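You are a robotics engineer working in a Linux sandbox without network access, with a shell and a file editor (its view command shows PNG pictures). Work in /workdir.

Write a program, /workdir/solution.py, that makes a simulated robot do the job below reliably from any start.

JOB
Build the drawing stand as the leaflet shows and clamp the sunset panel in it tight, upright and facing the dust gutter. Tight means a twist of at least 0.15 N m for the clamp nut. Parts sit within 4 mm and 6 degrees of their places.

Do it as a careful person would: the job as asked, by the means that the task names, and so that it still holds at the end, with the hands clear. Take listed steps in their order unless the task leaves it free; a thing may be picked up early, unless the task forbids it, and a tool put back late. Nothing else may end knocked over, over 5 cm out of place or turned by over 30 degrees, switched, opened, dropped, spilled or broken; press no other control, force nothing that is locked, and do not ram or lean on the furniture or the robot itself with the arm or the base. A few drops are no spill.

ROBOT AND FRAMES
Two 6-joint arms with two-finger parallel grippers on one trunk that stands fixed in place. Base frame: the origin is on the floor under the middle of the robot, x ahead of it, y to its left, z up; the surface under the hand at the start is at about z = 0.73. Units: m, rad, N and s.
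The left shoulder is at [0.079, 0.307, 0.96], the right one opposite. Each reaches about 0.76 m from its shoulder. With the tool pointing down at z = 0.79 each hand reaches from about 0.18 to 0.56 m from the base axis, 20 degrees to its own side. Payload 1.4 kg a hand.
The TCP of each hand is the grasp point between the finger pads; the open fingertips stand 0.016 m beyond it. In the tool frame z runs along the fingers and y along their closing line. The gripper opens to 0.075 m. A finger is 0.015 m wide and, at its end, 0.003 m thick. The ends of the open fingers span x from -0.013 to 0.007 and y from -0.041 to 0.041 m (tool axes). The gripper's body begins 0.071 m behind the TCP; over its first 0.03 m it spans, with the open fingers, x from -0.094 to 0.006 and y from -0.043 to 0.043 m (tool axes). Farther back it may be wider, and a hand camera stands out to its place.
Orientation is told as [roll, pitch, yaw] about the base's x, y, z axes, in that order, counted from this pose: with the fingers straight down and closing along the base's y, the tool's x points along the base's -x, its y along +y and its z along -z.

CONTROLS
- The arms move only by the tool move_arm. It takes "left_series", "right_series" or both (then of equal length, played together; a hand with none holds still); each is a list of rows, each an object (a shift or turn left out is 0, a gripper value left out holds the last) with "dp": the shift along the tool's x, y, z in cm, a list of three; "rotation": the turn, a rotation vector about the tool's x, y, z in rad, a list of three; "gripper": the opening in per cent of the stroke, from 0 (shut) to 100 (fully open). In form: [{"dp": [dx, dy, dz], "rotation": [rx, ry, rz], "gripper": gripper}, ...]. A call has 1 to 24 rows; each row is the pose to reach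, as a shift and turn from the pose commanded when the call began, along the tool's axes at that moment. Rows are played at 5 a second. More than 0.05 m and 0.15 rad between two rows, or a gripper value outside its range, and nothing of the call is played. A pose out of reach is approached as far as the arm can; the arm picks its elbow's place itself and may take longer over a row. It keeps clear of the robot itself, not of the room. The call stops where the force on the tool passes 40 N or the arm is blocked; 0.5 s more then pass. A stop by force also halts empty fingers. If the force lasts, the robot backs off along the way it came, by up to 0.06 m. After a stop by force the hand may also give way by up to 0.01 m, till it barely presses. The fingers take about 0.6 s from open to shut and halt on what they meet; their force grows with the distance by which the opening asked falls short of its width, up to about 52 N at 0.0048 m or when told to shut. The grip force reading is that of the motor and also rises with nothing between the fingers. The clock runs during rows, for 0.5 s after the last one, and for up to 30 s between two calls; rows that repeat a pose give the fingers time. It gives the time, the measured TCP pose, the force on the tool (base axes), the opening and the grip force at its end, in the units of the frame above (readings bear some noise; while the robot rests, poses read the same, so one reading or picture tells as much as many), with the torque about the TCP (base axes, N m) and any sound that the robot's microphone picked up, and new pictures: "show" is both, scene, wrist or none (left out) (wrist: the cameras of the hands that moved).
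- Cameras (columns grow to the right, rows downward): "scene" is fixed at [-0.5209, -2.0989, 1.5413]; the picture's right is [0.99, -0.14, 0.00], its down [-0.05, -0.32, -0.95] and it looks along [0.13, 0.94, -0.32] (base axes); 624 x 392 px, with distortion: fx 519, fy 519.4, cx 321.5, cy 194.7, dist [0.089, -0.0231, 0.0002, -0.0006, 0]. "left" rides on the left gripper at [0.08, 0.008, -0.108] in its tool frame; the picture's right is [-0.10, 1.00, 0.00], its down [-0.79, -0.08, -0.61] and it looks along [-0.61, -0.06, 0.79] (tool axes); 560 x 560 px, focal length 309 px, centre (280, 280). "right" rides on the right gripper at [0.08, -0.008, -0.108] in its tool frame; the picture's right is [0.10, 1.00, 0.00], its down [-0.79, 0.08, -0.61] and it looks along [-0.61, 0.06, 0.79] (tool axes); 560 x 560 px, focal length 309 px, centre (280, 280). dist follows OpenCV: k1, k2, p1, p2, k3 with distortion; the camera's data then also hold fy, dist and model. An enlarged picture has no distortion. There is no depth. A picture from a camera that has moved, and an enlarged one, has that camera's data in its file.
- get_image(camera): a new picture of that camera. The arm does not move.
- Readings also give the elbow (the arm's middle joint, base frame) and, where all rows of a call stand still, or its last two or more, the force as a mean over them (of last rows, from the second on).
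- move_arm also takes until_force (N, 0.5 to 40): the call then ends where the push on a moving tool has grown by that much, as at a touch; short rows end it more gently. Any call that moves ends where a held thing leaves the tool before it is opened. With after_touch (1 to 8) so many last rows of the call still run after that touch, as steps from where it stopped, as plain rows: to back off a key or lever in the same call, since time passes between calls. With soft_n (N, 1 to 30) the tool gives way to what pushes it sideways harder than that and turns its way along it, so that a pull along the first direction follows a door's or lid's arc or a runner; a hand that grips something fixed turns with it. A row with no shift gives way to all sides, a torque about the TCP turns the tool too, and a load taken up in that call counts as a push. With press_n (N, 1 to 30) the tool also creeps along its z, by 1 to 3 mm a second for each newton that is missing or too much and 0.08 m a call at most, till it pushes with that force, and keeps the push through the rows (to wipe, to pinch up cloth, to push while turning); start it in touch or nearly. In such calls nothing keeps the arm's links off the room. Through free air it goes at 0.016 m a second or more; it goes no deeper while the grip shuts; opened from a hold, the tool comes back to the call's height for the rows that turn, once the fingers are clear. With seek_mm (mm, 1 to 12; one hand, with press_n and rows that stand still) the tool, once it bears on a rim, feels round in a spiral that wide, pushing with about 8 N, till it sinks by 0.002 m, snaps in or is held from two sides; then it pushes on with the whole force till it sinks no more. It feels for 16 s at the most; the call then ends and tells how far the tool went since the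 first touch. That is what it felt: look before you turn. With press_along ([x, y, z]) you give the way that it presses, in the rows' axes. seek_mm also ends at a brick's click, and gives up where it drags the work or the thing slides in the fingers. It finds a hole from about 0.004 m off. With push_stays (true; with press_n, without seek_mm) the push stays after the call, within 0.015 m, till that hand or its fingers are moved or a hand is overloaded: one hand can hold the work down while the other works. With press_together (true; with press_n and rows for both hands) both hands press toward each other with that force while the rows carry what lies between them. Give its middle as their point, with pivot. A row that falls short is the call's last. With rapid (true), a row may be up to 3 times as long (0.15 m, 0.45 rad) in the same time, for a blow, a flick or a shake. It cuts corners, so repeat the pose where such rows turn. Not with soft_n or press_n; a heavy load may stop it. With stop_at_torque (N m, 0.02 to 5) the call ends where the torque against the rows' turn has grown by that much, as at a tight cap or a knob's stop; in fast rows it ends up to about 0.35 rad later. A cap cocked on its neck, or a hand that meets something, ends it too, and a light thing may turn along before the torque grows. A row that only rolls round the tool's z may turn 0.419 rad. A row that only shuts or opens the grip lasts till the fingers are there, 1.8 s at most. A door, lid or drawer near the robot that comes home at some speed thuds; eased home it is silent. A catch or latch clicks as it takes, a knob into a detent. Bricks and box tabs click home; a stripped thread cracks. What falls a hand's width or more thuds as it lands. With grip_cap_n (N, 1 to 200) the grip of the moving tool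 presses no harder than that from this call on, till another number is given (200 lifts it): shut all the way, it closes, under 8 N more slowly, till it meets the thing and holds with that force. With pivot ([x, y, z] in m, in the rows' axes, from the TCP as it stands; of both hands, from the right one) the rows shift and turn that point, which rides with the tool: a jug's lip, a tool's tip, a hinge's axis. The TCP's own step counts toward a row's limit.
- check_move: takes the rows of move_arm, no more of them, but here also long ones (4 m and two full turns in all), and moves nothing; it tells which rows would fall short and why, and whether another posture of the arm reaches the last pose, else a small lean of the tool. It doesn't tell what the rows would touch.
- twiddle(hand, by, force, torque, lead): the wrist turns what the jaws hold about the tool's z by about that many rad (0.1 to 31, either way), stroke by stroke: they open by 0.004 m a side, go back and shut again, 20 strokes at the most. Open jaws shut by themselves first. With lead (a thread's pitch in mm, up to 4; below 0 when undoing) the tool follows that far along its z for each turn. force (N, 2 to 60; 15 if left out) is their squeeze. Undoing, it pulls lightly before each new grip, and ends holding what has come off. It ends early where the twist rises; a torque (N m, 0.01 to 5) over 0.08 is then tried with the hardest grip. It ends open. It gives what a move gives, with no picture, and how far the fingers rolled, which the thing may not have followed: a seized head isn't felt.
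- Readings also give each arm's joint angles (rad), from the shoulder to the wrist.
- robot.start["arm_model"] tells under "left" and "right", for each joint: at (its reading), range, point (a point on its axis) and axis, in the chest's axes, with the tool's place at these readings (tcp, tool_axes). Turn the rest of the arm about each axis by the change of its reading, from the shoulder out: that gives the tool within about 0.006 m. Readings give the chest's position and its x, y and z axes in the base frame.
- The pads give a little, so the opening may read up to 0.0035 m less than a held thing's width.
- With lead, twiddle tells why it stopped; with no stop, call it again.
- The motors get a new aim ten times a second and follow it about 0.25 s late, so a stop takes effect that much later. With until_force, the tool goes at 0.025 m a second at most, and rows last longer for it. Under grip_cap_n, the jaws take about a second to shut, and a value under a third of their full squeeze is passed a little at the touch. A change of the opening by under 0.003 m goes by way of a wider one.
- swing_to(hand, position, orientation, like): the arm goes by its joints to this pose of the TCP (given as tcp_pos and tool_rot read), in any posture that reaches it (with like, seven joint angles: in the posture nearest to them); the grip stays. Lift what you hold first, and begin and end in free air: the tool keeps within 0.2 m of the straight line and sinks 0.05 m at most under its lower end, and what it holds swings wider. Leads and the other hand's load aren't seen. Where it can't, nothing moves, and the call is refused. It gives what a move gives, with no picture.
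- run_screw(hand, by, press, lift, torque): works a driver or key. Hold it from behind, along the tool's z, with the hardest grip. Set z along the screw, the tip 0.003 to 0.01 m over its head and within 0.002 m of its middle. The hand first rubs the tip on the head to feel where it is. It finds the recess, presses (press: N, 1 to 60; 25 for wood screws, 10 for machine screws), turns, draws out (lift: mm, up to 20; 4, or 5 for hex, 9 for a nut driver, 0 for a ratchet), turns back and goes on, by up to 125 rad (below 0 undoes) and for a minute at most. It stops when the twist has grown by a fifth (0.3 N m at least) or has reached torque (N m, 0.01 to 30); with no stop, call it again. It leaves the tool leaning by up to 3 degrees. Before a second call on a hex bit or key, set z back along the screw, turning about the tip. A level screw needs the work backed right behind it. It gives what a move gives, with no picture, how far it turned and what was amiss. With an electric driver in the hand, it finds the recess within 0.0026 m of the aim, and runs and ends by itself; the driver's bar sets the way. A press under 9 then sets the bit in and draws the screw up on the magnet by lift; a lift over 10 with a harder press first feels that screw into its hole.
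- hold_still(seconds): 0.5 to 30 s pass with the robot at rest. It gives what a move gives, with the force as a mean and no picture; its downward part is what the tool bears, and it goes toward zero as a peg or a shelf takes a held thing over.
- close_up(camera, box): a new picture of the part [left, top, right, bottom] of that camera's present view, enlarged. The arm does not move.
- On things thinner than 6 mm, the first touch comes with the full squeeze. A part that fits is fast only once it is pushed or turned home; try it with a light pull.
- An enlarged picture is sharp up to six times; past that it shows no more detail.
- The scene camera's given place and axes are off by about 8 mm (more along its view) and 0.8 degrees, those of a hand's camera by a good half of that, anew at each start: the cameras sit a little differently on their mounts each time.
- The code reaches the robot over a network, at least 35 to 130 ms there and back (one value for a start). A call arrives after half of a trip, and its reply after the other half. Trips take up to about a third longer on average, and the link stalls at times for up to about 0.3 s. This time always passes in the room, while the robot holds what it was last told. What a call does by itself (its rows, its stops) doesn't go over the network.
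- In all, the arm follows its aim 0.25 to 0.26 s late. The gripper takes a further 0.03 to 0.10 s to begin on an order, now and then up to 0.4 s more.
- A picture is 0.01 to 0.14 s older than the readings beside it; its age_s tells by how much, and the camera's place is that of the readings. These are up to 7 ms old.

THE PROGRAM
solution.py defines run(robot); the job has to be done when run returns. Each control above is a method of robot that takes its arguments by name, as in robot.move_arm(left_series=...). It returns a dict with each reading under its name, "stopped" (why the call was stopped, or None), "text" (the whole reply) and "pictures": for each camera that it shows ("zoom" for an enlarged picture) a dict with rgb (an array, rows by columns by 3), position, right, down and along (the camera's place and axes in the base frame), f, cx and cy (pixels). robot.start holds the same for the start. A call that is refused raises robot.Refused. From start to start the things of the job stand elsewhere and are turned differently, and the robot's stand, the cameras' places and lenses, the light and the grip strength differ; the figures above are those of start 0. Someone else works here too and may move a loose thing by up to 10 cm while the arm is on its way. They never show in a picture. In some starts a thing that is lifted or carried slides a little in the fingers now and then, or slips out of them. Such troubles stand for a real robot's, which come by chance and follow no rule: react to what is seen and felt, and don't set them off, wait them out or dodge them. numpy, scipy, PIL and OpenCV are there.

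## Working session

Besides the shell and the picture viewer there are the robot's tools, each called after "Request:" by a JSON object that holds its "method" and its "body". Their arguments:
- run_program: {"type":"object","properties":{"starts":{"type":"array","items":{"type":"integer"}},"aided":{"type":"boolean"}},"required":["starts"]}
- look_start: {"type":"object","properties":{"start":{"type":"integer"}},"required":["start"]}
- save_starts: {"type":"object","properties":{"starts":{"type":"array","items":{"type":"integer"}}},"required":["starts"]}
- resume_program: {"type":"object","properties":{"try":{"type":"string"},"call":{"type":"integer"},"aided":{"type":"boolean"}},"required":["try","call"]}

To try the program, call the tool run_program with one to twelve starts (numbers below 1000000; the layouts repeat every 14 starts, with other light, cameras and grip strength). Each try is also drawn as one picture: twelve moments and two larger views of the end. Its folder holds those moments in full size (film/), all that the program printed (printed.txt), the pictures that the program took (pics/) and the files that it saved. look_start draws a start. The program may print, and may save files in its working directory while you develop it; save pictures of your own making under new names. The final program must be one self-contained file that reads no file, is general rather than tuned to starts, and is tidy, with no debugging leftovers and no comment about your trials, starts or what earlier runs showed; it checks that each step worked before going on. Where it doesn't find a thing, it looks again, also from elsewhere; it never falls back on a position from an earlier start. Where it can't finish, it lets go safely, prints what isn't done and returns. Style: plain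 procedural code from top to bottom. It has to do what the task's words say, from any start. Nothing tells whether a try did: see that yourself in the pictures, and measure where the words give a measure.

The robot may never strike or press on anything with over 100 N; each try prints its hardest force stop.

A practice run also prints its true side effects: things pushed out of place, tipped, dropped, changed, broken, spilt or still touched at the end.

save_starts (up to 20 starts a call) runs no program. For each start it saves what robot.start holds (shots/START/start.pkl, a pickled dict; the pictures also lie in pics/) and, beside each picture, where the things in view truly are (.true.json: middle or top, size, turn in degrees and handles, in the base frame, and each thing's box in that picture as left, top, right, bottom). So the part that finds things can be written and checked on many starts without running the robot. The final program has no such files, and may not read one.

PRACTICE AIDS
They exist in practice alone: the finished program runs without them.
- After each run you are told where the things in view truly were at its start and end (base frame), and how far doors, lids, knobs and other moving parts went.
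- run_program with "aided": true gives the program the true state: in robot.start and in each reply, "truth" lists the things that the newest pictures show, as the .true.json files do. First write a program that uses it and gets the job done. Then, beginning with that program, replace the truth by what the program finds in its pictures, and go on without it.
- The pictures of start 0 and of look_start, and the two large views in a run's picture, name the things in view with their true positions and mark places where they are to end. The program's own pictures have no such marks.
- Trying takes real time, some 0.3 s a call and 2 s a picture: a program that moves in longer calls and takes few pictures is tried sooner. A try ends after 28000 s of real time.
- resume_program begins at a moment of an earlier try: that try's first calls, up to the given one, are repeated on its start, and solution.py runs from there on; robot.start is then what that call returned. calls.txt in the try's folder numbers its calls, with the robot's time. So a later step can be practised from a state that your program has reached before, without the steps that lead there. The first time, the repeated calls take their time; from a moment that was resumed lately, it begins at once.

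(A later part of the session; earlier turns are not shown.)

Request:
{"method": "run_program", "body": {"starts": [0,10,11,13], "aided": true}}

```text
start 0: the program ran to its end; ended at 1365 s after 745 calls; force stops 0; side effects: none; picture: runs/058_start0/film.png
truly, at the start (base frame, m): stand base middle [0.411, 0.019, 0.759], turned -160.0 degrees; stand post middle [0.467, -0.275, 0.748], turned -180.0 degrees; stand post middle [0.523, -0.275, 0.748], turned -180.0 degrees; head rail middle [0.579, -0.275, 0.762], turned -90.0 degrees; grooved ledge middle [0.409, 0.205, 0.749], turned -175.0 degrees; dust gutter middle [0.545, 0.235, 0.749], turned -90.0 degrees; sunset panel middle [0.659, -0.225, 0.829], turned -90.0 degrees; panel clamp middle [0.672, 0.112, 0.75], turned 14.0 degrees; clamp nut middle [0.592, -0.465, 0.737], turned 171.0 degrees; press nut middle [0.485, 0.4, 0.737], turned -90.0 degrees; press nut middle [0.485, 0.47, 0.737], turned -90.0 degrees; rammer middle [0.552, 0.435, 0.756], turned -90.0 degrees; rammer middle [0.552, 0.383, 0.756], turned -90.0 degrees; rammer middle [0.552, 0.487, 0.756], turned -90.0 degrees; rammer holder middle [0.575, 0.435, 0.74], turned -90.0 degrees; rammer middle [0.598, 0.409, 0.756], turned -90.0 degrees
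truly, at the end (base frame, m): stand base middle [0.328, -0.102, 0.752], turned -91.0 degrees; stand post middle [0.367, -0.173, 0.835], turned -90.0 degrees; stand post middle [0.368, -0.033, 0.835], turned -91.0 degrees; head rail middle [0.367, -0.103, 0.933], turned -90.0 degrees; grooved ledge middle [0.339, -0.103, 0.772], turned -90.0 degrees; dust gutter middle [0.545, 0.235, 0.749], turned -90.0 degrees; sunset panel middle [0.585, -0.178, 0.766], turned -48.0 degrees; panel clamp middle [0.672, 0.112, 0.75], turned 14.0 degrees; clamp nut middle [0.592, -0.465, 0.737], turned 171.0 degrees; press nut middle [0.485, 0.4, 0.737], turned -90.0 degrees; press nut middle [0.485, 0.47, 0.737], turned -90.0 degrees; rammer middle [0.552, 0.383, 0.756], turned -90.0 degrees; rammer middle [0.552, 0.435, 0.756], turned -90.0 degrees; rammer middle [0.552, 0.487, 0.756], turned -90.0 degrees
Trouble: the post 2 slipped out of the fingers
Trouble: the ledge slipped out of the fingers
Trouble: the ledge slipped out of the fingers
Trouble: the panel slipped out of the fingers
Trouble: cannot find the block
Trouble: cannot find the block
Trouble: cannot find the block
))
    ~~~~~~~~~~^^^^^^^^^^^^^^^^^^^^^^^^^^^^^^^^^^^^^^^^^^^^^^^^^^^^^^^^^^^^^^^^^^^^^^^^^^^^^^^^^^^^^^^^^^^^^^^
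  File "solution.py", line 940, in go_through
    stopped = play(w, [(hand, rows + list(rows[-1] + SHAKE if exactly else []))], opening)
  File "solution.py", line 917, in play
    take_reading(w, w.robot.move_arm(**series, **options))
                    ~~~~~~~~~~~~~~~~^^^^^^^^^^^^^^^^^^^^^
  File "solution.py", line 2478, in call
    if time.time()-DEV.t0>DEV.cap: raise TimeoutError('dev cap')
                                   ^^^^^^^^^^^^^^^^^^^^^^^^^^^^^
TimeoutError: dev cap

start 10: the program ran to its end; ended at 1236 s after 642 calls; force stops 0; side effects: te panel is still touched; picture: runs/058_start10/film.png
truly, at the start (base frame, m): stand base middle [0.432, 0.056, 0.761], turned 174.0 degrees; stand post middle [0.467, -0.175, 0.748], turned -180.0 degrees; stand post middle [0.523, -0.175, 0.748], turned -180.0 degrees; head rail middle [0.652, -0.335, 0.759], turned -46.0 degrees; grooved ledge middle [0.426, 0.393, 0.75], turned -130.0 degrees; dust gutter middle [0.545, 0.335, 0.749], turned -90.0 degrees; sunset panel middle [0.659, -0.125, 0.829], turned -90.0 degrees; panel clamp middle [0.672, 0.154, 0.75], turned 159.0 degrees; clamp nut middle [0.387, -0.079, 0.737], turned -166.0 degrees; drawing board middle [0.682, 0.075, 0.734], turned -90.0 degrees
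truly, at the end (base frame, m): stand base middle [0.331, -0.1, 0.752], turned -89.0 degrees; stand post middle [0.372, -0.17, 0.835], turned -89.0 degrees; stand post middle [0.369, -0.029, 0.835], turned -89.0 degrees; head rail middle [0.37, -0.099, 0.933], turned 91.0 degrees; grooved ledge middle [0.342, -0.099, 0.772], turned -89.0 degrees; dust gutter middle [0.536, 0.393, 0.749], turned -97.0 degrees; sunset panel middle [0.34, -0.102, 0.876], turned -89.0 degrees; panel clamp middle [0.672, 0.154, 0.75], turned 159.0 degrees; clamp nut middle [0.252, 0.09, 0.737], turned 128.0 degrees; slotted block middle [0.643, -0.125, 0.753], turned -81.0 degrees
Trouble: the nut is not where it was
Trouble: the rail does not go into its seat
Trouble: the rail slipped out of the fingers
Trouble: the left arm did not get there (it fell short)
Trouble: the left arm did not get there (it fell short)
Trouble: the panel slipped out of the fingers
ctly, opening)
    ~~~~~~~~~~^^^^^^^^^^^^^^^^^^^^^^^^^^^^^^^^^^^^^^^^^^^^^^^^^^^^^^^^^^^^^^^^^^^^^^^^^^^^^^^^^^^
  File "solution.py", line 940, in go_through
    stopped = play(w, [(hand, rows + list(rows[-1] + SHAKE if exactly else []))], opening)
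  File "solution.py", line 917, in play
    take_reading(w, w.robot.move_arm(**series, **options))
                    ~~~~~~~~~~~~~~~~^^^^^^^^^^^^^^^^^^^^^
  File "solution.py", line 2478, in call
    if time.time()-DEV.t0>DEV.cap: raise TimeoutError('dev cap')
                                   ^^^^^^^^^^^^^^^^^^^^^^^^^^^^^
TimeoutError: dev cap

start 11: the program ran to its end; ended at 1145 s after 543 calls; force stops 0; side effects: none; picture: runs/058_start11/film.png
truly, at the start (base frame, m): stand base middle [0.433, 0.035, 0.761], turned 179.0 degrees; stand post middle [0.417, -0.275, 0.748], turned -180.0 degrees; stand post middle [0.473, -0.275, 0.748], turned -180.0 degrees; head rail middle [0.529, -0.275, 0.762], turned -90.0 degrees; grooved ledge middle [0.34, 0.257, 0.748], turned 0.0 degrees; dust gutter middle [0.559, 0.247, 0.749], turned 105.0 degrees; sunset panel middle [0.609, -0.225, 0.829], turned -90.0 degrees; panel clamp middle [0.328, 0.158, 0.741], turned 40.0 degrees; clamp nut middle [0.512, -0.494, 0.737], turned 98.0 degrees; slotted block middle [0.607, -0.225, 0.753], turned -90.0 degrees
truly, at the end (base frame, m): stand base middle [0.314, -0.096, 0.752], turned -88.0 degrees; stand post middle [0.357, -0.165, 0.835], turned 92.0 degrees; stand post middle [0.352, -0.025, 0.835], turned -88.0 degrees; head rail middle [0.354, -0.095, 0.934], turned -88.0 degrees; grooved ledge middle [0.326, -0.096, 0.772], turned -88.0 degrees; dust gutter middle [0.559, 0.247, 0.749], turned 105.0 degrees; sunset panel middle [0.431, 0.331, 0.829], turned -82.0 degrees; panel clamp middle [0.328, 0.158, 0.741], turned 40.0 degrees; clamp nut middle [0.512, -0.494, 0.737], turned 98.0 degrees; press nut middle [0.435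, 0.4, 0.737], turned -90.0 degrees; press nut middle [0.435, 0.47, 0.737], turned -90.0 degrees; rammer middle [0.502, 0.383, 0.756], turned -90.0 degrees; rammer middle [0.502, 0.435, 0.756], turned -90.0 degrees; rammer middle [0.502, 0.487, 0.756], turned -90.0 degrees; rammer middle [0.548, 0.409, 0.756], turned -90.0 degrees; rammer holder middle [0.525, 0.435, 0.74], turned -90.0 degrees
Trouble: the panel slipped out of the fingers
Trouble: the panel slipped out of the fingers
Trouble: a pose is out of the left arm's reach
Trouble: the panel has swung down in the fingers
Trouble: the panel has swung down in the fingers
Trouble: the panel has swung down in the fingers
Trouble: the panel slipped out of the fingers
Trouble: no hand can bring the panel from where it is to the stand
Trouble: no hand can bring the panel from where it is to the stand
Trouble: no hand can bring the panel from where it is to the stand
))
    ~~~~~~~~~~^^^^^^^^^^^^^^^^^^^^^^^^^^^^^^^^^^^^^^^^^^^^^^^^^^^^^^^^^^^^^^^^^^^^^^^^^^^^^^^^^^^^^^^^^^^^^^^
  File "solution.py", line 940, in go_through
    stopped = play(w, [(hand, rows + list(rows[-1] + SHAKE if exactly else []))], opening)
  File "solution.py", line 917, in play
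    take_reading(w, w.robot.move_arm(**series, **options))
                    ~~~~~~~~~~~~~~~~^^^^^^^^^^^^^^^^^^^^^
  File "solution.py", line 2478, in call
    if time.time()-DEV.t0>DEV.cap: raise TimeoutError('dev cap')
                                   ^^^^^^^^^^^^^^^^^^^^^^^^^^^^^
TimeoutError: dev cap

start 13: the program ran to its end; ended at 1015 s after 494 calls; force stops 1, the hardest at 41 N; side effects: none; picture: runs/058_start13/film.png
truly, at the start (base frame, m): stand base middle [0.525, 0.053, 0.761], turned 3.0 degrees; stand post middle [0.483, -0.192, 0.748], turned -179.0 degrees; stand post middle [0.539, -0.191, 0.748], turned -179.0 degrees; head rail middle [0.604, -0.332, 0.761], turned -81.0 degrees; grooved ledge middle [0.346, 0.259, 0.742], turned -126.0 degrees; dust gutter middle [0.484, 0.337, 0.749], turned 105.0 degrees; sunset panel middle [0.674, -0.138, 0.829], turned -89.0 degrees; panel clamp middle [0.673, 0.201, 0.75], turned 101.0 degrees; clamp nut middle [0.334, -0.026, 0.737], turned -49.0 degrees; slotted block middle [0.672, -0.138, 0.753], turned -89.0 degrees
truly, at the end (base frame, m): stand base middle [0.302, -0.071, 0.752], turned 22.0 degrees; stand post middle [0.483, -0.192, 0.748], turned -179.0 degrees; stand post middle [0.539, -0.191, 0.748], turned -179.0 degrees; head rail middle [0.604, -0.332, 0.761], turned -81.0 degrees; grooved ledge middle [0.346, 0.259, 0.742], turned -126.0 degrees; dust gutter middle [0.484, 0.337, 0.749], turned 105.0 degrees; sunset panel middle [0.674, -0.138, 0.829], turned -89.0 degrees; panel clamp middle [0.673, 0.201, 0.75], turned 101.0 degrees; clamp nut middle [0.323, 0.089, 0.737], turned 19.0 degrees; press nut middle [0.485, 0.5, 0.737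], turned -90.0 degrees; rammer middle [0.552, 0.483, 0.756], turned -90.0 degrees; press nut middle [0.485, 0.57, 0.737], turned -90.0 degrees; rammer middle [0.552, 0.535, 0.756], turned -90.0 degrees
Trouble: the hands lost their hold on the base
Trouble: the hands cannot bring the base to the building site
Trouble: the hands cannot bring the base to the building site
Trouble: the hands cannot bring the base to the building site
Trouble: the hands cannot bring the base to the building site
Trouble: the hands cannot bring the base to the building site
Trouble: the hands cannot bring the base to the building site
Trouble: the hands cannot bring the base to the building site
Trouble: the hands cannot bring the base to the building site
Trouble: the hands cannot bring the base to the building site
Trouble: the hands cannot bring the base to the building site
Trouble: the hands cannot bring the base to the building site
Trouble: the hands cannot bring the base to the building site
Trouble: the hands cannot bring the base to the building site
Trouble: the hands cannot bring the base to the building site
Trouble: the hands cannot bring the base to the building site
Not done: the post 1 is not in its place; the post 2 is not in its place; the ledge is not in its place; the rail is not in its place; the panel is not in its place; the clamp is not in its place; the nut is not in its place; the nut is not tight.
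```

```bash
cd /workdir; for s in 0 10 11; do echo "== $s"; awk '/DROP/{f=1} f' runs/058_start$s/dev.txt | grep -v " mv \|LOOK\|CHECKPOINT\| route\|STEP\|^ \|^Trace" | cut -c1-250 | head -48; done
```

```text
== 0
326 DROP 0.045 [ 595.6 -184.9  862.1]
329 PRINT Trouble: the panel slipped out of the fingers
329    at attempt > next_move > next_move > add_part > add_part > fit_part > bring_over_seat > withdraw > go_through > play > check_holds
357 FIND block least 0.30 None (array([ 655.6, -223.8,  738.4]), -90)
357 FIND panel least 0.30 2.60 (array([ 642.3, -120.6,  772.6]), -47)
357 FIND block least 0.30 None (array([ 655.7, -223.8,  738.4]), -90)
383 FIND block least 0.30 None (array([ 656.5, -223.7,  738.4]), -90)
383 FIND block least 0.30 None (array([ 656.5, -223.7,  738.4]), -90)
409 FIND block least 0.30 None (array([ 656.5, -223.6,  738.4]), -90)
409 FIND block least 0.30 None (array([ 656.5, -223.6,  738.4]), -90)
435 FIND block least 0.30 None (array([ 656.6, -223.6,  738.4]), -90)
435 FIND block least 0.30 None (array([ 656.6, -223.6,  738.4]), -90)
435 PRINT Trouble: cannot find the block
435    at attempt > survey
461 FIND block least 0.30 None (array([ 656.7, -223.5,  738.4]), -90)
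461 FIND nut least 0.60 0.93 (array([ 590.9, -466.1,  728.3]), 102)
461 FIND block least 0.30 None (array([ 656.6, -223.5,  738.4]), -90)
487 FIND block least 0.30 None (array([ 656.3, -223.8,  738.4]), -90)
487 FIND block least 0.30 None (array([ 656.3, -223.8,  738.4]), -90)
513 FIND block least 0.30 None (array([ 656.2, -224.2,  738.4]), -90)
513 FIND block least 0.30 None (array([ 656.2, -224.2,  738.4]), -90)
539 FIND block least 0.30 None (array([ 656.2, -224.2,  738.4]), -90)
539 FIND block least 0.30 None (array([ 656.2, -224.2,  738.4]), -90)
539 PRINT Trouble: cannot find the block
539    at attempt > next_move > next_move > survey
565 FIND block least 0.30 None (array([ 656.2, -224.2,  738.4]), -90)
565 FIND block least 0.30 None (array([ 656.2, -224.2,  738.4]), -90)
591 FIND block least 0.30 None (array([ 656.2, -224.2,  738.5]), -90)
591 FIND block least 0.30 None (array([ 656.2, -224.2,  738.5]), -90)
617 FIND block least 0.30 None (array([ 656.3, -224.3,  738.5]), -90)
617 FIND block least 0.30 None (array([ 656.3, -224.3,  738.5]), -90)
643 FIND block least 0.30 None (array([ 656.3, -224.3,  738.5]), -90)
643 FIND block least 0.30 None (array([ 656.3, -224.3,  738.5]), -90)
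643 PRINT Trouble: cannot find the block
643    at attempt > survey
669 FIND block least 0.30 None (array([ 656.4, -224.3,  738.5]), -90)
669 FIND block least 0.30 None (array([ 656.4, -224.3,  738.5]), -90)
695 FIND block least 0.30 None (array([ 656.4, -224.3,  738.5]), -90)
695 FIND block least 0.30 None (array([ 656.4, -224.3,  738.5]), -90)
721 FIND block least 0.30 None (array([ 656.5, -224.2,  738.5]), -90)
721 FIND block least 0.30 None (array([ 656.5, -224.2,  738.5]), -90)
746 Traceback (most recent call last):
TimeoutError: dev cap

746 END real 1701s cpu 346
== 10
573 DROP 0.02 [ 612.5 -120.9  824.6]
578 PRINT Trouble: the left arm did not get there (it fell short)
578    at attempt > next_move > next_move > add_part > add_part > fit_part > bring_over_seat > bring_over_seat > travel > go_through
581 PRINT Trouble: the left arm did not get there (it fell short)
581    at attempt > survey > look_around > park > travel > go_through
581 EST [ 368.4  390.4 1002.7] lean 1.14 x [ 0.4  0.2 -0.9] z [0.9 0.1 0.4] trust 0.5 TRUE {'centre': [0.344, 0.399, 0.959], 'yaw': 22.0, 'tilt': 36, 'foot_top_z': [0.843, 1.075]} block ([0.643, -0.125, 0.753], -81.0)
581 EST [ 368.4  390.4 1002.7] lean 1.14 x [ 0.4  0.2 -0.9] z [0.9 0.1 0.4] trust 0.5 TRUE {'centre': [0.344, 0.399, 0.959], 'yaw': 22.0, 'tilt': 36, 'foot_top_z': [0.843, 1.075]} block ([0.643, -0.125, 0.753], -81.0)
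586 REGRIP [ 0.2 -0.3 -0.9 61.1 18.9 22.3] droop 0.019023537812285458
586 EST [ 368.   390.5 1003.3] lean 1.14 x [ 0.4  0.2 -0.9] z [0.9 0.1 0.4] trust 0.4 TRUE {'centre': [0.343, 0.4, 0.96], 'yaw': 22.0, 'tilt': 36, 'foot_top_z': [0.844, 1.076]} block ([0.643, -0.125, 0.753], -81.0)
588 DROP 0.16 [478.8 -85.3 964.9]
591 PRINT Trouble: the panel slipped out of the fingers
591    at attempt > next_move > next_move > add_part > add_part > fit_part > bring_over_seat > withdraw > go_through > play > check_holds
619 FIND block least 0.30 2.99 (array([ 642.7, -126.5,  738.9]), 99)
619 FIND panel least 0.30 1.94 (array([ 544. , -186.2,  742.4]), -97)
619 FIND gutter least 0.30 1.67 (array([537. , 393.8, 735.9]), -97)
619 FIND nut least 0.60 0.66 (array([251.9,  87.8, 730.8]), 123)
619 FIND nut least 0.76 None (array([251.9,  87.8, 730.8]), 123)
619 EST [ 464.1 -176.4  754.8] lean 1.42 x [-0.1 -1.   0. ] z [-1.   0.1  0.2] trust 0.5 TRUE {'centre': [0.466, -0.174, 0.754], 'yaw': -97.0, 'tilt': 82, 'foot_top_z': [0.739, 0.769]} block ([0.643, -0.125, 0.753], -81.0)
619 TAKE panel right [ 86.1   0.   90.1   0.  872.7   0. ] skew 0.25 cost 0.3 True
631 in hand [ -0.3  -0.2   1.3  -2.1 -12.7  -1.1]
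631 EST [ 466.4 -172.7  806.5] lean 1.42 x [-0.1 -1.   0.3] z [-1.   0.1  0.2] trust 0.5 TRUE {'centre': [0.473, -0.17, 0.804], 'yaw': -96.0, 'tilt': 81, 'foot_top_z': [0.766, 0.842]} block ([0.643, -0.125, 0.753], -81.0)
643 Traceback (most recent call last):
TimeoutError: dev cap

643 END real 1703s cpu 317
== 11
252 DROP 0.0 [ 593.5 -222.1  772.6]
257 PRINT Trouble: the panel slipped out of the fingers
257    at attempt > next_move > next_move > add_part > add_part > fit_part > bring_over_seat > bring_over_seat > travel > go_through > play > check_holds
285 FIND block least 0.30 2.08 (array([ 587.4, -225.5,  739. ]), -76)
285 FIND panel least 0.30 2.62 (array([ 577.4, -186. ,  747.6]), -77)
285 FIND nut least 0.61 0.69 (array([ 508.9, -496.6,  730.1]), 149)
285 FIND nut least 0.79 None (array([ 508.9, -496.6,  730.1]), 149)
285 EST [ 582.7 -184.8  828.9] lean 0.07 x [ 0.2 -1.  -0. ] z [0.1 0.  1. ] trust 0.5 TRUE {'centre': [0.585, -0.183, 0.829], 'yaw': -76.0, 'tilt': 4, 'foot_top_z': [0.747, 0.91]} block ([0.59, -0.224, 0.753], -76.0)
285 TAKE panel left [  -90.6     0.     72.8     0.  -1309.      0. ] skew 0.00 cost 0.7 True
296 in hand [ 0.1  0.2 -0.4 22.2  5.9  8.5]
296 EST [ 582.  -181.4  851.4] lean 0.09 x [ 0.2 -1.  -0. ] z [ 0.1 -0.   1. ] trust 0.5 TRUE {'centre': [0.584, -0.181, 0.853], 'yaw': -76.0, 'tilt': 5, 'foot_top_z': [0.769, 0.936]} block ([0.586, -0.22, 0.753], -76.0)
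299 REGRIP [-3.3  0.2  2.3  5.7 -7.7  4.3] droop -0.00770724554298287
299 EST [ 584.1 -186.3  854.2] lean 0.08 x [ 0.2 -1.  -0. ] z [0.1 0.  1. ] trust 0.5 TRUE {'centre': [0.584, -0.182, 0.853], 'yaw': -76.0, 'tilt': 5, 'foot_top_z': [0.77, 0.937]} block ([0.586, -0.22, 0.753], -76.0)
300 DROP 0.07 [ 518.9 -204.9  912.7]
303 PRINT Trouble: the panel slipped out of the fingers
303    at attempt > next_move > next_move > add_part > add_part > fit_part > bring_over_seat > withdraw > go_through > play > check_holds
331 FIND block least 0.30 0.35 (array([ 584.3, -220.4,  739. ]), -76)
331 FIND panel least 0.30 2.22 (array([ 494.5, -180.6,  767.6]), -77)
331 FIND nut least 0.77 0.91 (array([ 509.3, -495.9,  729.8]), -46)
331 FIND block least 0.45 0.96 (array([ 583.9, -221.6,  739. ]), 104)
331 EST [ 573.8 -161.7  766.8] lean 1.58 x [ 0.2 -1.   0. ] z [ 1.   0.2 -0. ] trust 0.5 TRUE {'centre': [0.573, -0.159, 0.77], 'yaw': -76.0, 'tilt': 90, 'foot_top_z': [0.767, 0.773]} block ([0.586, -0.22, 0.753], -76.0)
331 TAKE panel left [  -87.9     0.     71.4     0.  -1396.3     0. ] skew 0.40 cost 1.6 True
344 in hand [-0.1  0.4  0.7  5.7 -2.1  2.6]
344 EST [ 575.1 -168.6  832.7] lean 1.59 x [ 0.2 -0.9 -0.4] z [ 1.   0.2 -0. ] trust 0.5 TRUE {'centre': [0.576, -0.17, 0.831], 'yaw': -77.0, 'tilt': 91, 'foot_top_z': [0.792, 0.87]} block ([0.586, -0.22, 0.753], -76.0)
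375 PRINT Trouble: a pose is out of the left arm's reach
375    at attempt > next_move > next_move > add_part > add_part > fit_part > put_into_seat > enter > enter > bearing > postures_for
390 FIND base least 0.86 None (array([311.7, -97.3, 731.5]), -88)
390 FIND gutter least 0.89 0.94 (array([557.5, 250.5, 736.2]), 106)
390 FIND nut least 0.83 None (array([ 510.4, -496.4,  728.7]), -46)
390 FIND base least 0.86 None (array([311.6, -97.1, 731.5]), -88)
390 FIND nut least 0.83 None (array([ 510.4, -496.4,  728.7]), -46)
390 EST [324.9 395.6 987.8] lean 0.98 x [ 0.5  0.2 -0.8] z [0.8 0.2 0.6] trust 0.5 TRUE {'centre': [0.327, 0.397, 0.986], 'yaw': 16.0, 'tilt': 57, 'foot_top_z': [0.867, 1.106]} block ([0.586, -0.22, 0.753], -76.0)
390 EST [324.9 395.6 987.8] lean 0.98 x [ 0.5  0.2 -0.8] z [0.8 0.2 0.6] trust 0.5 TRUE {'centre': [0.327, 0.397, 0.986], 'yaw': 16.0, 'tilt': 57, 'foot_top_z': [0.867, 1.106]} block ([0.586, -0.22, 0.753], -76.0)
396 PRINT Trouble: the panel has swung down in the fingers
396    at attempt > next_move > next_move > add_part > add_part > fit_part > bring_over_seat > bring_over_seat
411 FIND base least 0.63 None (array([311.6, -97.2, 731.6]), -88)
411 FIND gutter least 0.87 None (array([557.3, 249.9, 736.6]), 106)
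411 FIND nut least 0.83 None (array([ 510.2, -496.4,  729. ]), -46)
411 FIND base least 0.63 None (array([311.6, -97.2, 731.6]), -88)
411 FIND gutter least 0.87 None (array([557.3, 249.9, 736.6]), 106)
411 FIND nut least 0.83 None (array([ 510.2, -496.4,  729. ]), -46)
411 EST [325.1 394.4 989.8] lean 1.06 x [ 0.5  0.1 -0.9] z [0.8 0.2 0.5] trust 0.5 TRUE {'centre': [0.327, 0.395, 0.988], 'yaw': 17.0, 'tilt': 61, 'foot_top_z': [0.87, 1.107]} block ([0.586, -0.22, 0.753], -76.0)
411 EST [325.1 394.4 989.8] lean 1.06 x [ 0.5  0.1 -0.9] z [0.8 0.2 0.5] trust 0.5 TRUE {'centre': [0.327, 0.395, 0.988], 'yaw': 17.0, 'tilt': 61, 'foot_top_z': [0.87, 1.107]} block ([0.586, -0.22, 0.753], -76.0)
421 PRINT Trouble: the panel has swung down in the fingers
421    at attempt > next_move > next_move > add_part > add_part > fit_part > bring_over_seat > bring_over_seat
436 FIND nut least 0.45 None (array([ 509.7, -496.2,  729.9]), -46)
436 FIND nut least 0.45 None (array([ 509.7, -496.2,  729.9]), -46)
436 EST [320.7 390.6 988. ] lean 1.09 x [ 0.4  0.1 -0.9] z [0.9 0.2 0.5] trust 0.5 TRUE {'centre': [0.323, 0.392, 0.987], 'yaw': 17.0, 'tilt': 62, 'foot_top_z': [0.869, 1.105]} block ([0.586, -0.22, 0.753], -76.0)
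```

```bash
cd /workdir; awk '/CARRY/{f=1} f' runs/058_start13/dev.txt | grep -v "CHECKPOINT" | cut -c1-260 | sed 's/M\[[^]]*\]//g' | head -42
```

```text
41 CARRY [523.9  53.9 739.8] [350.1 -40.  735.2] cost 5.4
42  mv l14 p[ 278.8  378.5 1068.5] F[ 1.   0.2 -1.1]  w38.6 g0   
43  mv l1 p[ 278.4  378.4 1068.7] F[-0.9  0.5 -2.2]  w74.6 g0   
44  mv l15 p[602.   61.9 826.4] F[-2.5  0.   1.6]  w74.6 g0   
45  mv l1 p[602.1  60.8 825.1] F[ 1.  -1.1  0.6]  w30.5 g0   
46  mv r16 p[441.6  57.6 827.7] F[-0.2  0.9  0.3]  w74.9 g0   
47  mv r1 p[441.1  59.3 827.8] F[-0.7 -1.5  0.9]  w30.2 g0   
48 LOOK l f309 panel 95,60/2/66 block 92,86/0/27 post2 87,84/4/124 base 97,96/0/145 post1 93,88/3/75 rail 74,66/2/59 board 93,81/1/29
49 LOOK r f309 base 94,91/2/181 ledge 84,74/1/156 gutter 62,61/4/94 board 75,77/6/49 clamp 77,71/1/90 !nut 50,45/3/65
50  mv l6 p[602.2  62.  796.1] F[-1.6  0.9  0.9]  w30.5 g0 r6 p[441.   59.  796.4] F[-1.6 -0.5  0.4]  w30.2 g0   
51  mv l1 p[603.2  61.6 796.1] F[ 0.4 -0.3  0.8]  w5.5 g50 r1 p[441.1  59.2 796.6] F[1.7 0.7 3. ]  w5.5 g50   
52  mv l3 p[597.   64.3 800.6] F[ 7.  -2.1 -7.5]  w5.5 g50 r3 p[435.9  55.7 802.5] F[-0.6  0.9 -7.4]  w5.3 g50   
53  mv l15 p[411.7 -15.  799.4] F[ 3.2 -0.6 -6.9]  w5.5 g50 r15 p[265.9 -59.5 799.8] F[ 3.5  2.1 -7.8]  w5.5 g50   
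54  mv l7 p[410.1 -14.1 793.3] F[-5.9  7.4 15.5]  w5.5 g50 r7 p[262.9 -58.2 786.2] F[ -3.7 -10.7  23.3]  w5.5 g50   
55  mv l3 p[409.8 -13.8 794. ] F[-3.5  3.4  2.4]  w5.5 g50 r3 p[262.8 -58.8 786.9] F[-4.9 -5.   9.1]  w5.5 g50   
56  mv l1 p[411.  -13.7 794.3] F[0.  0.  0.3]  w30.5 g0 r1 p[261.6 -59.1 786.6] F[-2.4 -2.9  6.2]  w29.3 g0   
57  mv l3 p[418.9 -20.8 836.1] F[-0.5 -0.8 -1.7]  w30.5 g0 r3 p[268.5 -50.9 825.7] F[-0.4 -0.2 -1.9]  w29.5 g0   
58 LOOK l f309 panel 65,62/2/78 rail 75,78/0/49 post1 77,70/5/96 post2 89,65/0/97 block 93,86/5/32 board 91,87/1/49 base 99,97/13/129
59 LOOK r f309 base 94,92/3/193 ledge 77,70/1/166 gutter 65,55/5/144 board 89,68/8/73 nut 55,52/5/34
59 carried [ -6.8   2.8   2.1   4.5   8.4 123.1]
59 STEP ['post 1']
59 CARRY [342.7 -39.1 737. ] [ 325. -100.  730.] cost 2.5
60  mv l14 p[ 279.7  379.6 1068.1] F[1.3 0.1 1. ]  w30.5 g0   
61  mv l1 p[ 279.1  380.5 1068.7] F[ 1.2 -0.4  0.7]  w74.9 g0   
62  mv r17 p[ 278.8 -378.4 1069.7] F[ 1.6  0.1 -1.2]  w29.5 g0   
63  mv r1 p[ 278.3 -378.2 1070.9] F[ 0.3  0.7 -0.9]  w74.6 g0   
64  mv l16 p[259.6 -73.3 819.9] F[ 0.  -0.1  1.5]  w74.9 g0   
65  mv l1 p[259.6 -74.4 820.1] F[0.2 0.6 1.8]  w30.2 g0   
66  mv r16 p[411.3   6.3 819.7] F[-3.1 -3.8 -0.1]  w74.6 g0   
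67  mv r1 p[412.    7.1 819. ] F[-2.9 -3.2 -0.4]  w29.8 g0   
68 LOOK l f309 rail 80,68/1/155 post2 90,72/4/106 base 67,42/20/209 board 97,83/1/40 post1 87,53/0/54
69 LOOK r f309 ledge 94,84/2/96 board 97,81/1/43 base 90,89/4/99 post2 86,75/1/51 nut 65,60/0/60 post1 81,71/1/27
70  mv l11 p[227.3 -98.3 796.6] F[-1.7  6.2 12.8]  w30.2 g0 r11 p[373.5 -25.2 779.7] F[-3.3 -1.3  0.1]  w29.8 g0  stopped in row 11 (left hand): the force on the tool passed its limit at 41 N (the readings are from after t
71  mv l1 p[227.3 -98.3 796.1] F[-2.2  9.6 16.5]  w30.0 g0 r1 p[373.5 -25.1 779.7] F[-1.6 -1.3  0.2]  w29.8 g0   stops so far: 1, the hardest at 41 N
72  mv l1 p[227.3 -98.4 796.5] F[-1.3  8.5 15.4]  w30.0 g0 r1 p[373.6 -25.  779.7] F[-1.4 -1.6  0.1]  w29.8 g0   stops so far: 1, the hardest at 41 N
73  mv l1 p[227.3 -98.4 796.5] F[-0.6  8.7 14.7]  w30.0 g0 r1 p[373.6 -25.  779.7] F[-1.7 -1.   0.2]  w29.8 g0   stops so far: 1, the hardest at 41 N
74  mv l3 p[227.5 -98.2 829.7] F[-0.1  0.3 -1.6]  w30.2 g0 r3 p[373.6 -25.4 817.2] F[ 0.6  0.8 -1.9]  w29.8 g0   stops so far: 1, the hardest at 41 N
74 PRINT Trouble: the hands lost their hold on the base
74    at attempt > next_move > next_move > place_base > carry_base > carry_base
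75  mv r14 p[ 278.7 -378.1 1069.3] F[ 0.4 -0.2  1.9]  w29.8 g0   stops so far: 1, the hardest at 41 N
76  mv r1 p[ 277.6 -377.3 1068. ] F[-1.1  0.1 -0.5]  w74.9 g0   stops so far: 1, the hardest at 41 N
77  mv l10 p[ 250.6  118.3 1074.4] F[-1.8  0.8 -2.1]  w30.2 g0   stops so far: 1, the hardest at 41 N
```

```bash
cd /workdir; awk '$1>=336 && $1<=445' runs/058_start11/dev.txt | grep -v "CHECKPOINT\|FIND\|EST\|  at " | awk '!($1>=377 && $1<=389) && !($1>=398 && $1<=410) && !($1>=423 && $1<=435)' | sed 's/M\[[^]]*\]//g; s/ \(!*\)\(gutter\|board\|clamp\|nut\|block\|post1\|post2\|rail\) [0-9,/]*//g' | cut -c1-170
```

```text
336  mv l4 p[536.1 -36.9 799.3] F[-5.   0.8  1.5]  w34.6 g0   
337 LOOK l f309 panel 89,87/1/176
338  mv l11 p[537.7 -57.  791.8] F[-3.1  0.7  0.4]  w34.6 g0   
339  mv l15 p[542.5 -81.6 789.4] F[ 1.1 -0.6  0.4]  w34.6 g0   
340  mv l24 p[545.7 -91.  845.5] F[-3.6  1.8 -0.5]  w20.5 g0   
341  mv l1 p[545.1 -90.5 843.9] F[ 3.3 -2.  -2.2]  w20.5 g0   
342  mv l1 p[545.9 -91.3 848.5] F[-3.1  1.5  0.7]  w5.4 g60   
343  mv l5 p[544.8 -90.7 880.4] F[ 1.4 -0.8 -3.6]  w5.4 g60   
344 LOOK l f309 panel 94,66/0/50
344 in hand [-0.1  0.4  0.7  5.7 -2.1  2.6]
344  route 0.015 [ 868  974 1069  933  877] 4.0s
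345  mv l24 p[ 325.8  -17.6 1076.4] F[ 0.   1.1 -1.2]  w5.4 g60   
346  mv l12 p[282.1  -5.5 886.6] F[-0.7  0.1  0.3]  w5.4 g60   
347 LOOK l f309 base 100,95/1/46 ledge 87,83/2/57 panel 90,66/5/64
348  mv r14 p[ 222.9  -60.7 1000.2] F[0.7 2.2 1.1]  w74.9 g0   
349 LOOK r f309 base 83,88/3/135 ledge 94,84/1/37 panel 92,89/2/194
350  mv r14 p[ 279.1 -379.5 1068.6] F[ 1.7 -0.3 -0.6]  w74.9 g0   
351  mv l13 p[322.3  -6.7 878.2] F[ 1.   0.6 -1.2]  w5.4 g60   
352  mv r8 p[ 230.8 -115.2  941.5] F[-0.2 -0.2  0.3]  w74.9 g0   
353 LOOK l f309 panel 98,66/2/50 base 100,87/1/48 ledge 96,86/1/33
354 LOOK r f528 ledge 99,97/0/152 panel 90,92/7/144
355  mv l15 p[313.3  -1.4 871.5] F[-0.2  0.4 -1.3]  w5.4 g60   
356  mv l8 p[311.7  -2.3 872.1] F[ 1.  -0.2 -3.9]  w5.4 g60   
357  mv l8 p[310.8  -1.7 870.7] F[ 1.2 -1.4 -1.6]  w5.4 g60   
358 LOOK l f309 panel 98,66/0/50 base 100,66/2/46 ledge 84,71/2/32
359 LOOK r f525 ledge 100,97/0/126 panel 89,92/2/151
360  mv l8 p[312.   -1.8 870.4] F[ 0.8 -0.5 -2.3]  w5.4 g60   
361  mv l8 p[313.   -2.4 871.5] F[-0.9  0.7 -0.2]  w5.4 g60   
362  mv l8 p[313.   -2.4 871.5] F[-0.6  1.  -0.8]  w5.4 g60   left hand out of reach, approached as far as the arm can: row 1 (row 1: joint 4 at its end (1 is at the shou
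363  mv l8 p[311.3  -2.9 871.4] F[-0.3  0.3 -3.7]  w5.4 g60   
364 LOOK l f309 panel 94,66/0/51 base 100,66/0/45 ledge 80,68/1/35
365 LOOK r f526 ledge 100,97/0/133 panel 90,93/0/150
366  mv l8 p[310.8  -2.7 869. ] F[-1.4  0.3  1.3]  w5.4 g60   left hand out of reach, approached as far as the arm can: row 3 (row 3: joint 4 at its end (1 is at the shou
367  mv l8 p[311.5  -3.  870.4] F[ 0.  -0.4 -2.1]  w5.4 g60   
368 LOOK l f309 panel 94,66/0/51 base 100,66/0/46 ledge 88,75/0/34
369 LOOK r f526 ledge 100,97/0/126 panel 91,93/1/152
370  mv l8 p[311.7  -1.7 871.4] F[-0.2 -0.3 -1.9]  w5.4 g60   
371  mv l8 p[312.1  -2.  869.7] F[-1.3  0.   0.5]  w5.4 g60   left hand out of reach, approached as far as the arm can: row 3 (row 3: joint 4 at its end (1 is at the shou
372  mv l8 p[311.7  -1.9 869.2] F[ 1.  -0.4 -2.9]  w5.4 g60   
373  mv l8 p[311.4  -1.9 870.7] F[ 0.5 -0.2 -2.7]  w5.4 g60   
374 LOOK l f309 panel 94,66/0/51 base 100,66/1/46 ledge 85,75/0/34
375 LOOK r f526 ledge 98,91/0/129 panel 90,92/0/151
375 PRINT Trouble: a pose is out of the left arm's reach
376  mv r10 p[ 280.  -379.  1068.9] F[-0.3 -0.7 -1.1]  w74.9 g0   
376  route 0.015 [ 862 1048 1160 1067] 3.2s
390 LOOK r f309 ledge 97,87/7/117 base 79,79/1/79
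390 STEP ['panel']
390  route 0.015 [1059 1103  937  878] 4.0s
391  mv l24 p[ 287.8   -3.4 1110.3] F[ 0.  -0.3 -0.8]  w5.4 g60   
392  mv l12 p[287.9  -5.6 886.6] F[ 0.7 -1.  -0.8]  w5.4 g60   
393 LOOK l f309 base 100,95/4/46 panel 98,66/8/68 ledge 81,78/1/43
394  mv r9 p[ 239.2  -72.3 1024.3] F[-0.6 -2.3 -1. ]  w74.9 g0   
395 LOOK r f309 ledge 100,89/0/40 base 86,91/5/111 panel 92,87/2/196
396  mv r9 p[ 278.5 -378.1 1068. ] F[ 0.7 -0.3  1.6]  w74.9 g0   
396 PRINT Trouble: the panel has swung down in the fingers
397  mv r1 p[ 278.5 -378.4 1067.9] F[ 0.2 -1.   0.5]  w74.9 g0   
397  route 0.015 [ 877  964 1115 1108 1067] 7.8s
411 LOOK r f309 base 71,71/1/95 ledge 94,84/1/86
411 STEP ['panel']
411  route 0.015 [1064 1142  974  912] 3.5s
412  mv l24 p[ 284.5   -7.1 1150.3] F[-2.4  1.  -3.6]  w5.4 g60   
413  mv l11 p[311.8 -14.4 922.7] F[-0.6  0.1  0.8]  w5.4 g60   
414 LOOK l f309 panel 96,66/6/55 ledge 95,89/2/69 base 100,94/1/35
415  mv l20 p[315.8 -22.3 891.5] F[-1.5  1.5  6. ]  w5.4 g60   
416  mv l11 p[312.4 -14.4 910.1] F[ 0.2 -0.7 -4.7]  w5.4 g60   
416  route 0.015 [901 914 879] 0.1s
417  mv l5 p[282.   -5.4 888.4] F[-0.5 -0.5  1. ]  w5.4 g59   
418 LOOK l f309 base 100,95/4/35 ledge 83,79/0/48 panel 97,66/3/68
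419  mv r9 p[ 250.7 -161.7  999.6] F[ 0.9 -0.7  0.6]  w74.9 g0   
420 LOOK r f309 base 78,76/1/132 panel 91,85/2/176
421  mv r8 p[ 278.5 -380.7 1068.2] F[-0.9  0.9 -2.4]  w74.9 g0   
421 PRINT Trouble: the panel has swung down in the fingers
422  mv r1 p[ 278.5 -380.7 1068.2] F[-1.   0.4 -1.1]  w74.9 g0   
422  route 0.015 [ 878 1071 1170 1067] 2.8s
436 LOOK r f309 ledge 95,84/6/122 base 86,80/3/83
436 STEP ['panel']
436  route 0.015 [1064 1063 1091 1057  916] 4.3s
437  mv l24 p[ 291.8   -1.  1100.8] F[-1.3  1.3 -1.6]  w5.4 g60   
438  mv l10 p[311.5 -14.8 925.4] F[-1.6 -0.3  0. ]  w5.4 g60   
439 LOOK l f309 panel 96,66/2/55 ledge 95,92/1/66 base 100,94/0/33
440  mv l21 p[315.5 -22.6 891. ] F[-1.4  5.6  7.3]  w5.4 g60   
441  mv l11 p[313.1 -14.9 910.7] F[ 0.1  1.1 -2.6]  w5.4 g60   
441  route 0.015 [902 915 879] 0.1s
442  mv l5 p[282.3  -5.9 887.6] F[-0.5  0.   0.2]  w5.4 g60   
443 LOOK l f309 base 100,95/4/36 ledge 85,79/1/48 panel 98,66/3/69
444  mv r8 p[ 230.4 -163.4  995.7] F[ 1.  -0.4  1.3]  w74.9 g0   
445 LOOK r f309 ledge 100,92/1/38 base 96,87/7/96 panel 88,81/1/173
```

```bash
cd /workdir/dev; ls ../runs/058_start11/ov | awk -F. '$1>=333 && $1<=450{printf "%s ",$1}'; python ov.py 058_start11 $(ls ../runs/058_start11/ov | awk -F. '($1>=344 && $1<=375)||($1>=392&&$1<=396)||($1>=412&&$1<=421){printf "%s ",$1}' | cut -d' ' -f1-3,5,7,9,11-20) -c 4 -s 420
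```

```text
335 337 344 347 349 353 354 358 359 364 365 368 369 374 375 380 382 384 386 388 390 393 395 401 403 405 407 409 411 414 418 420 426 428 430 432 434 436 439 443 445 
```

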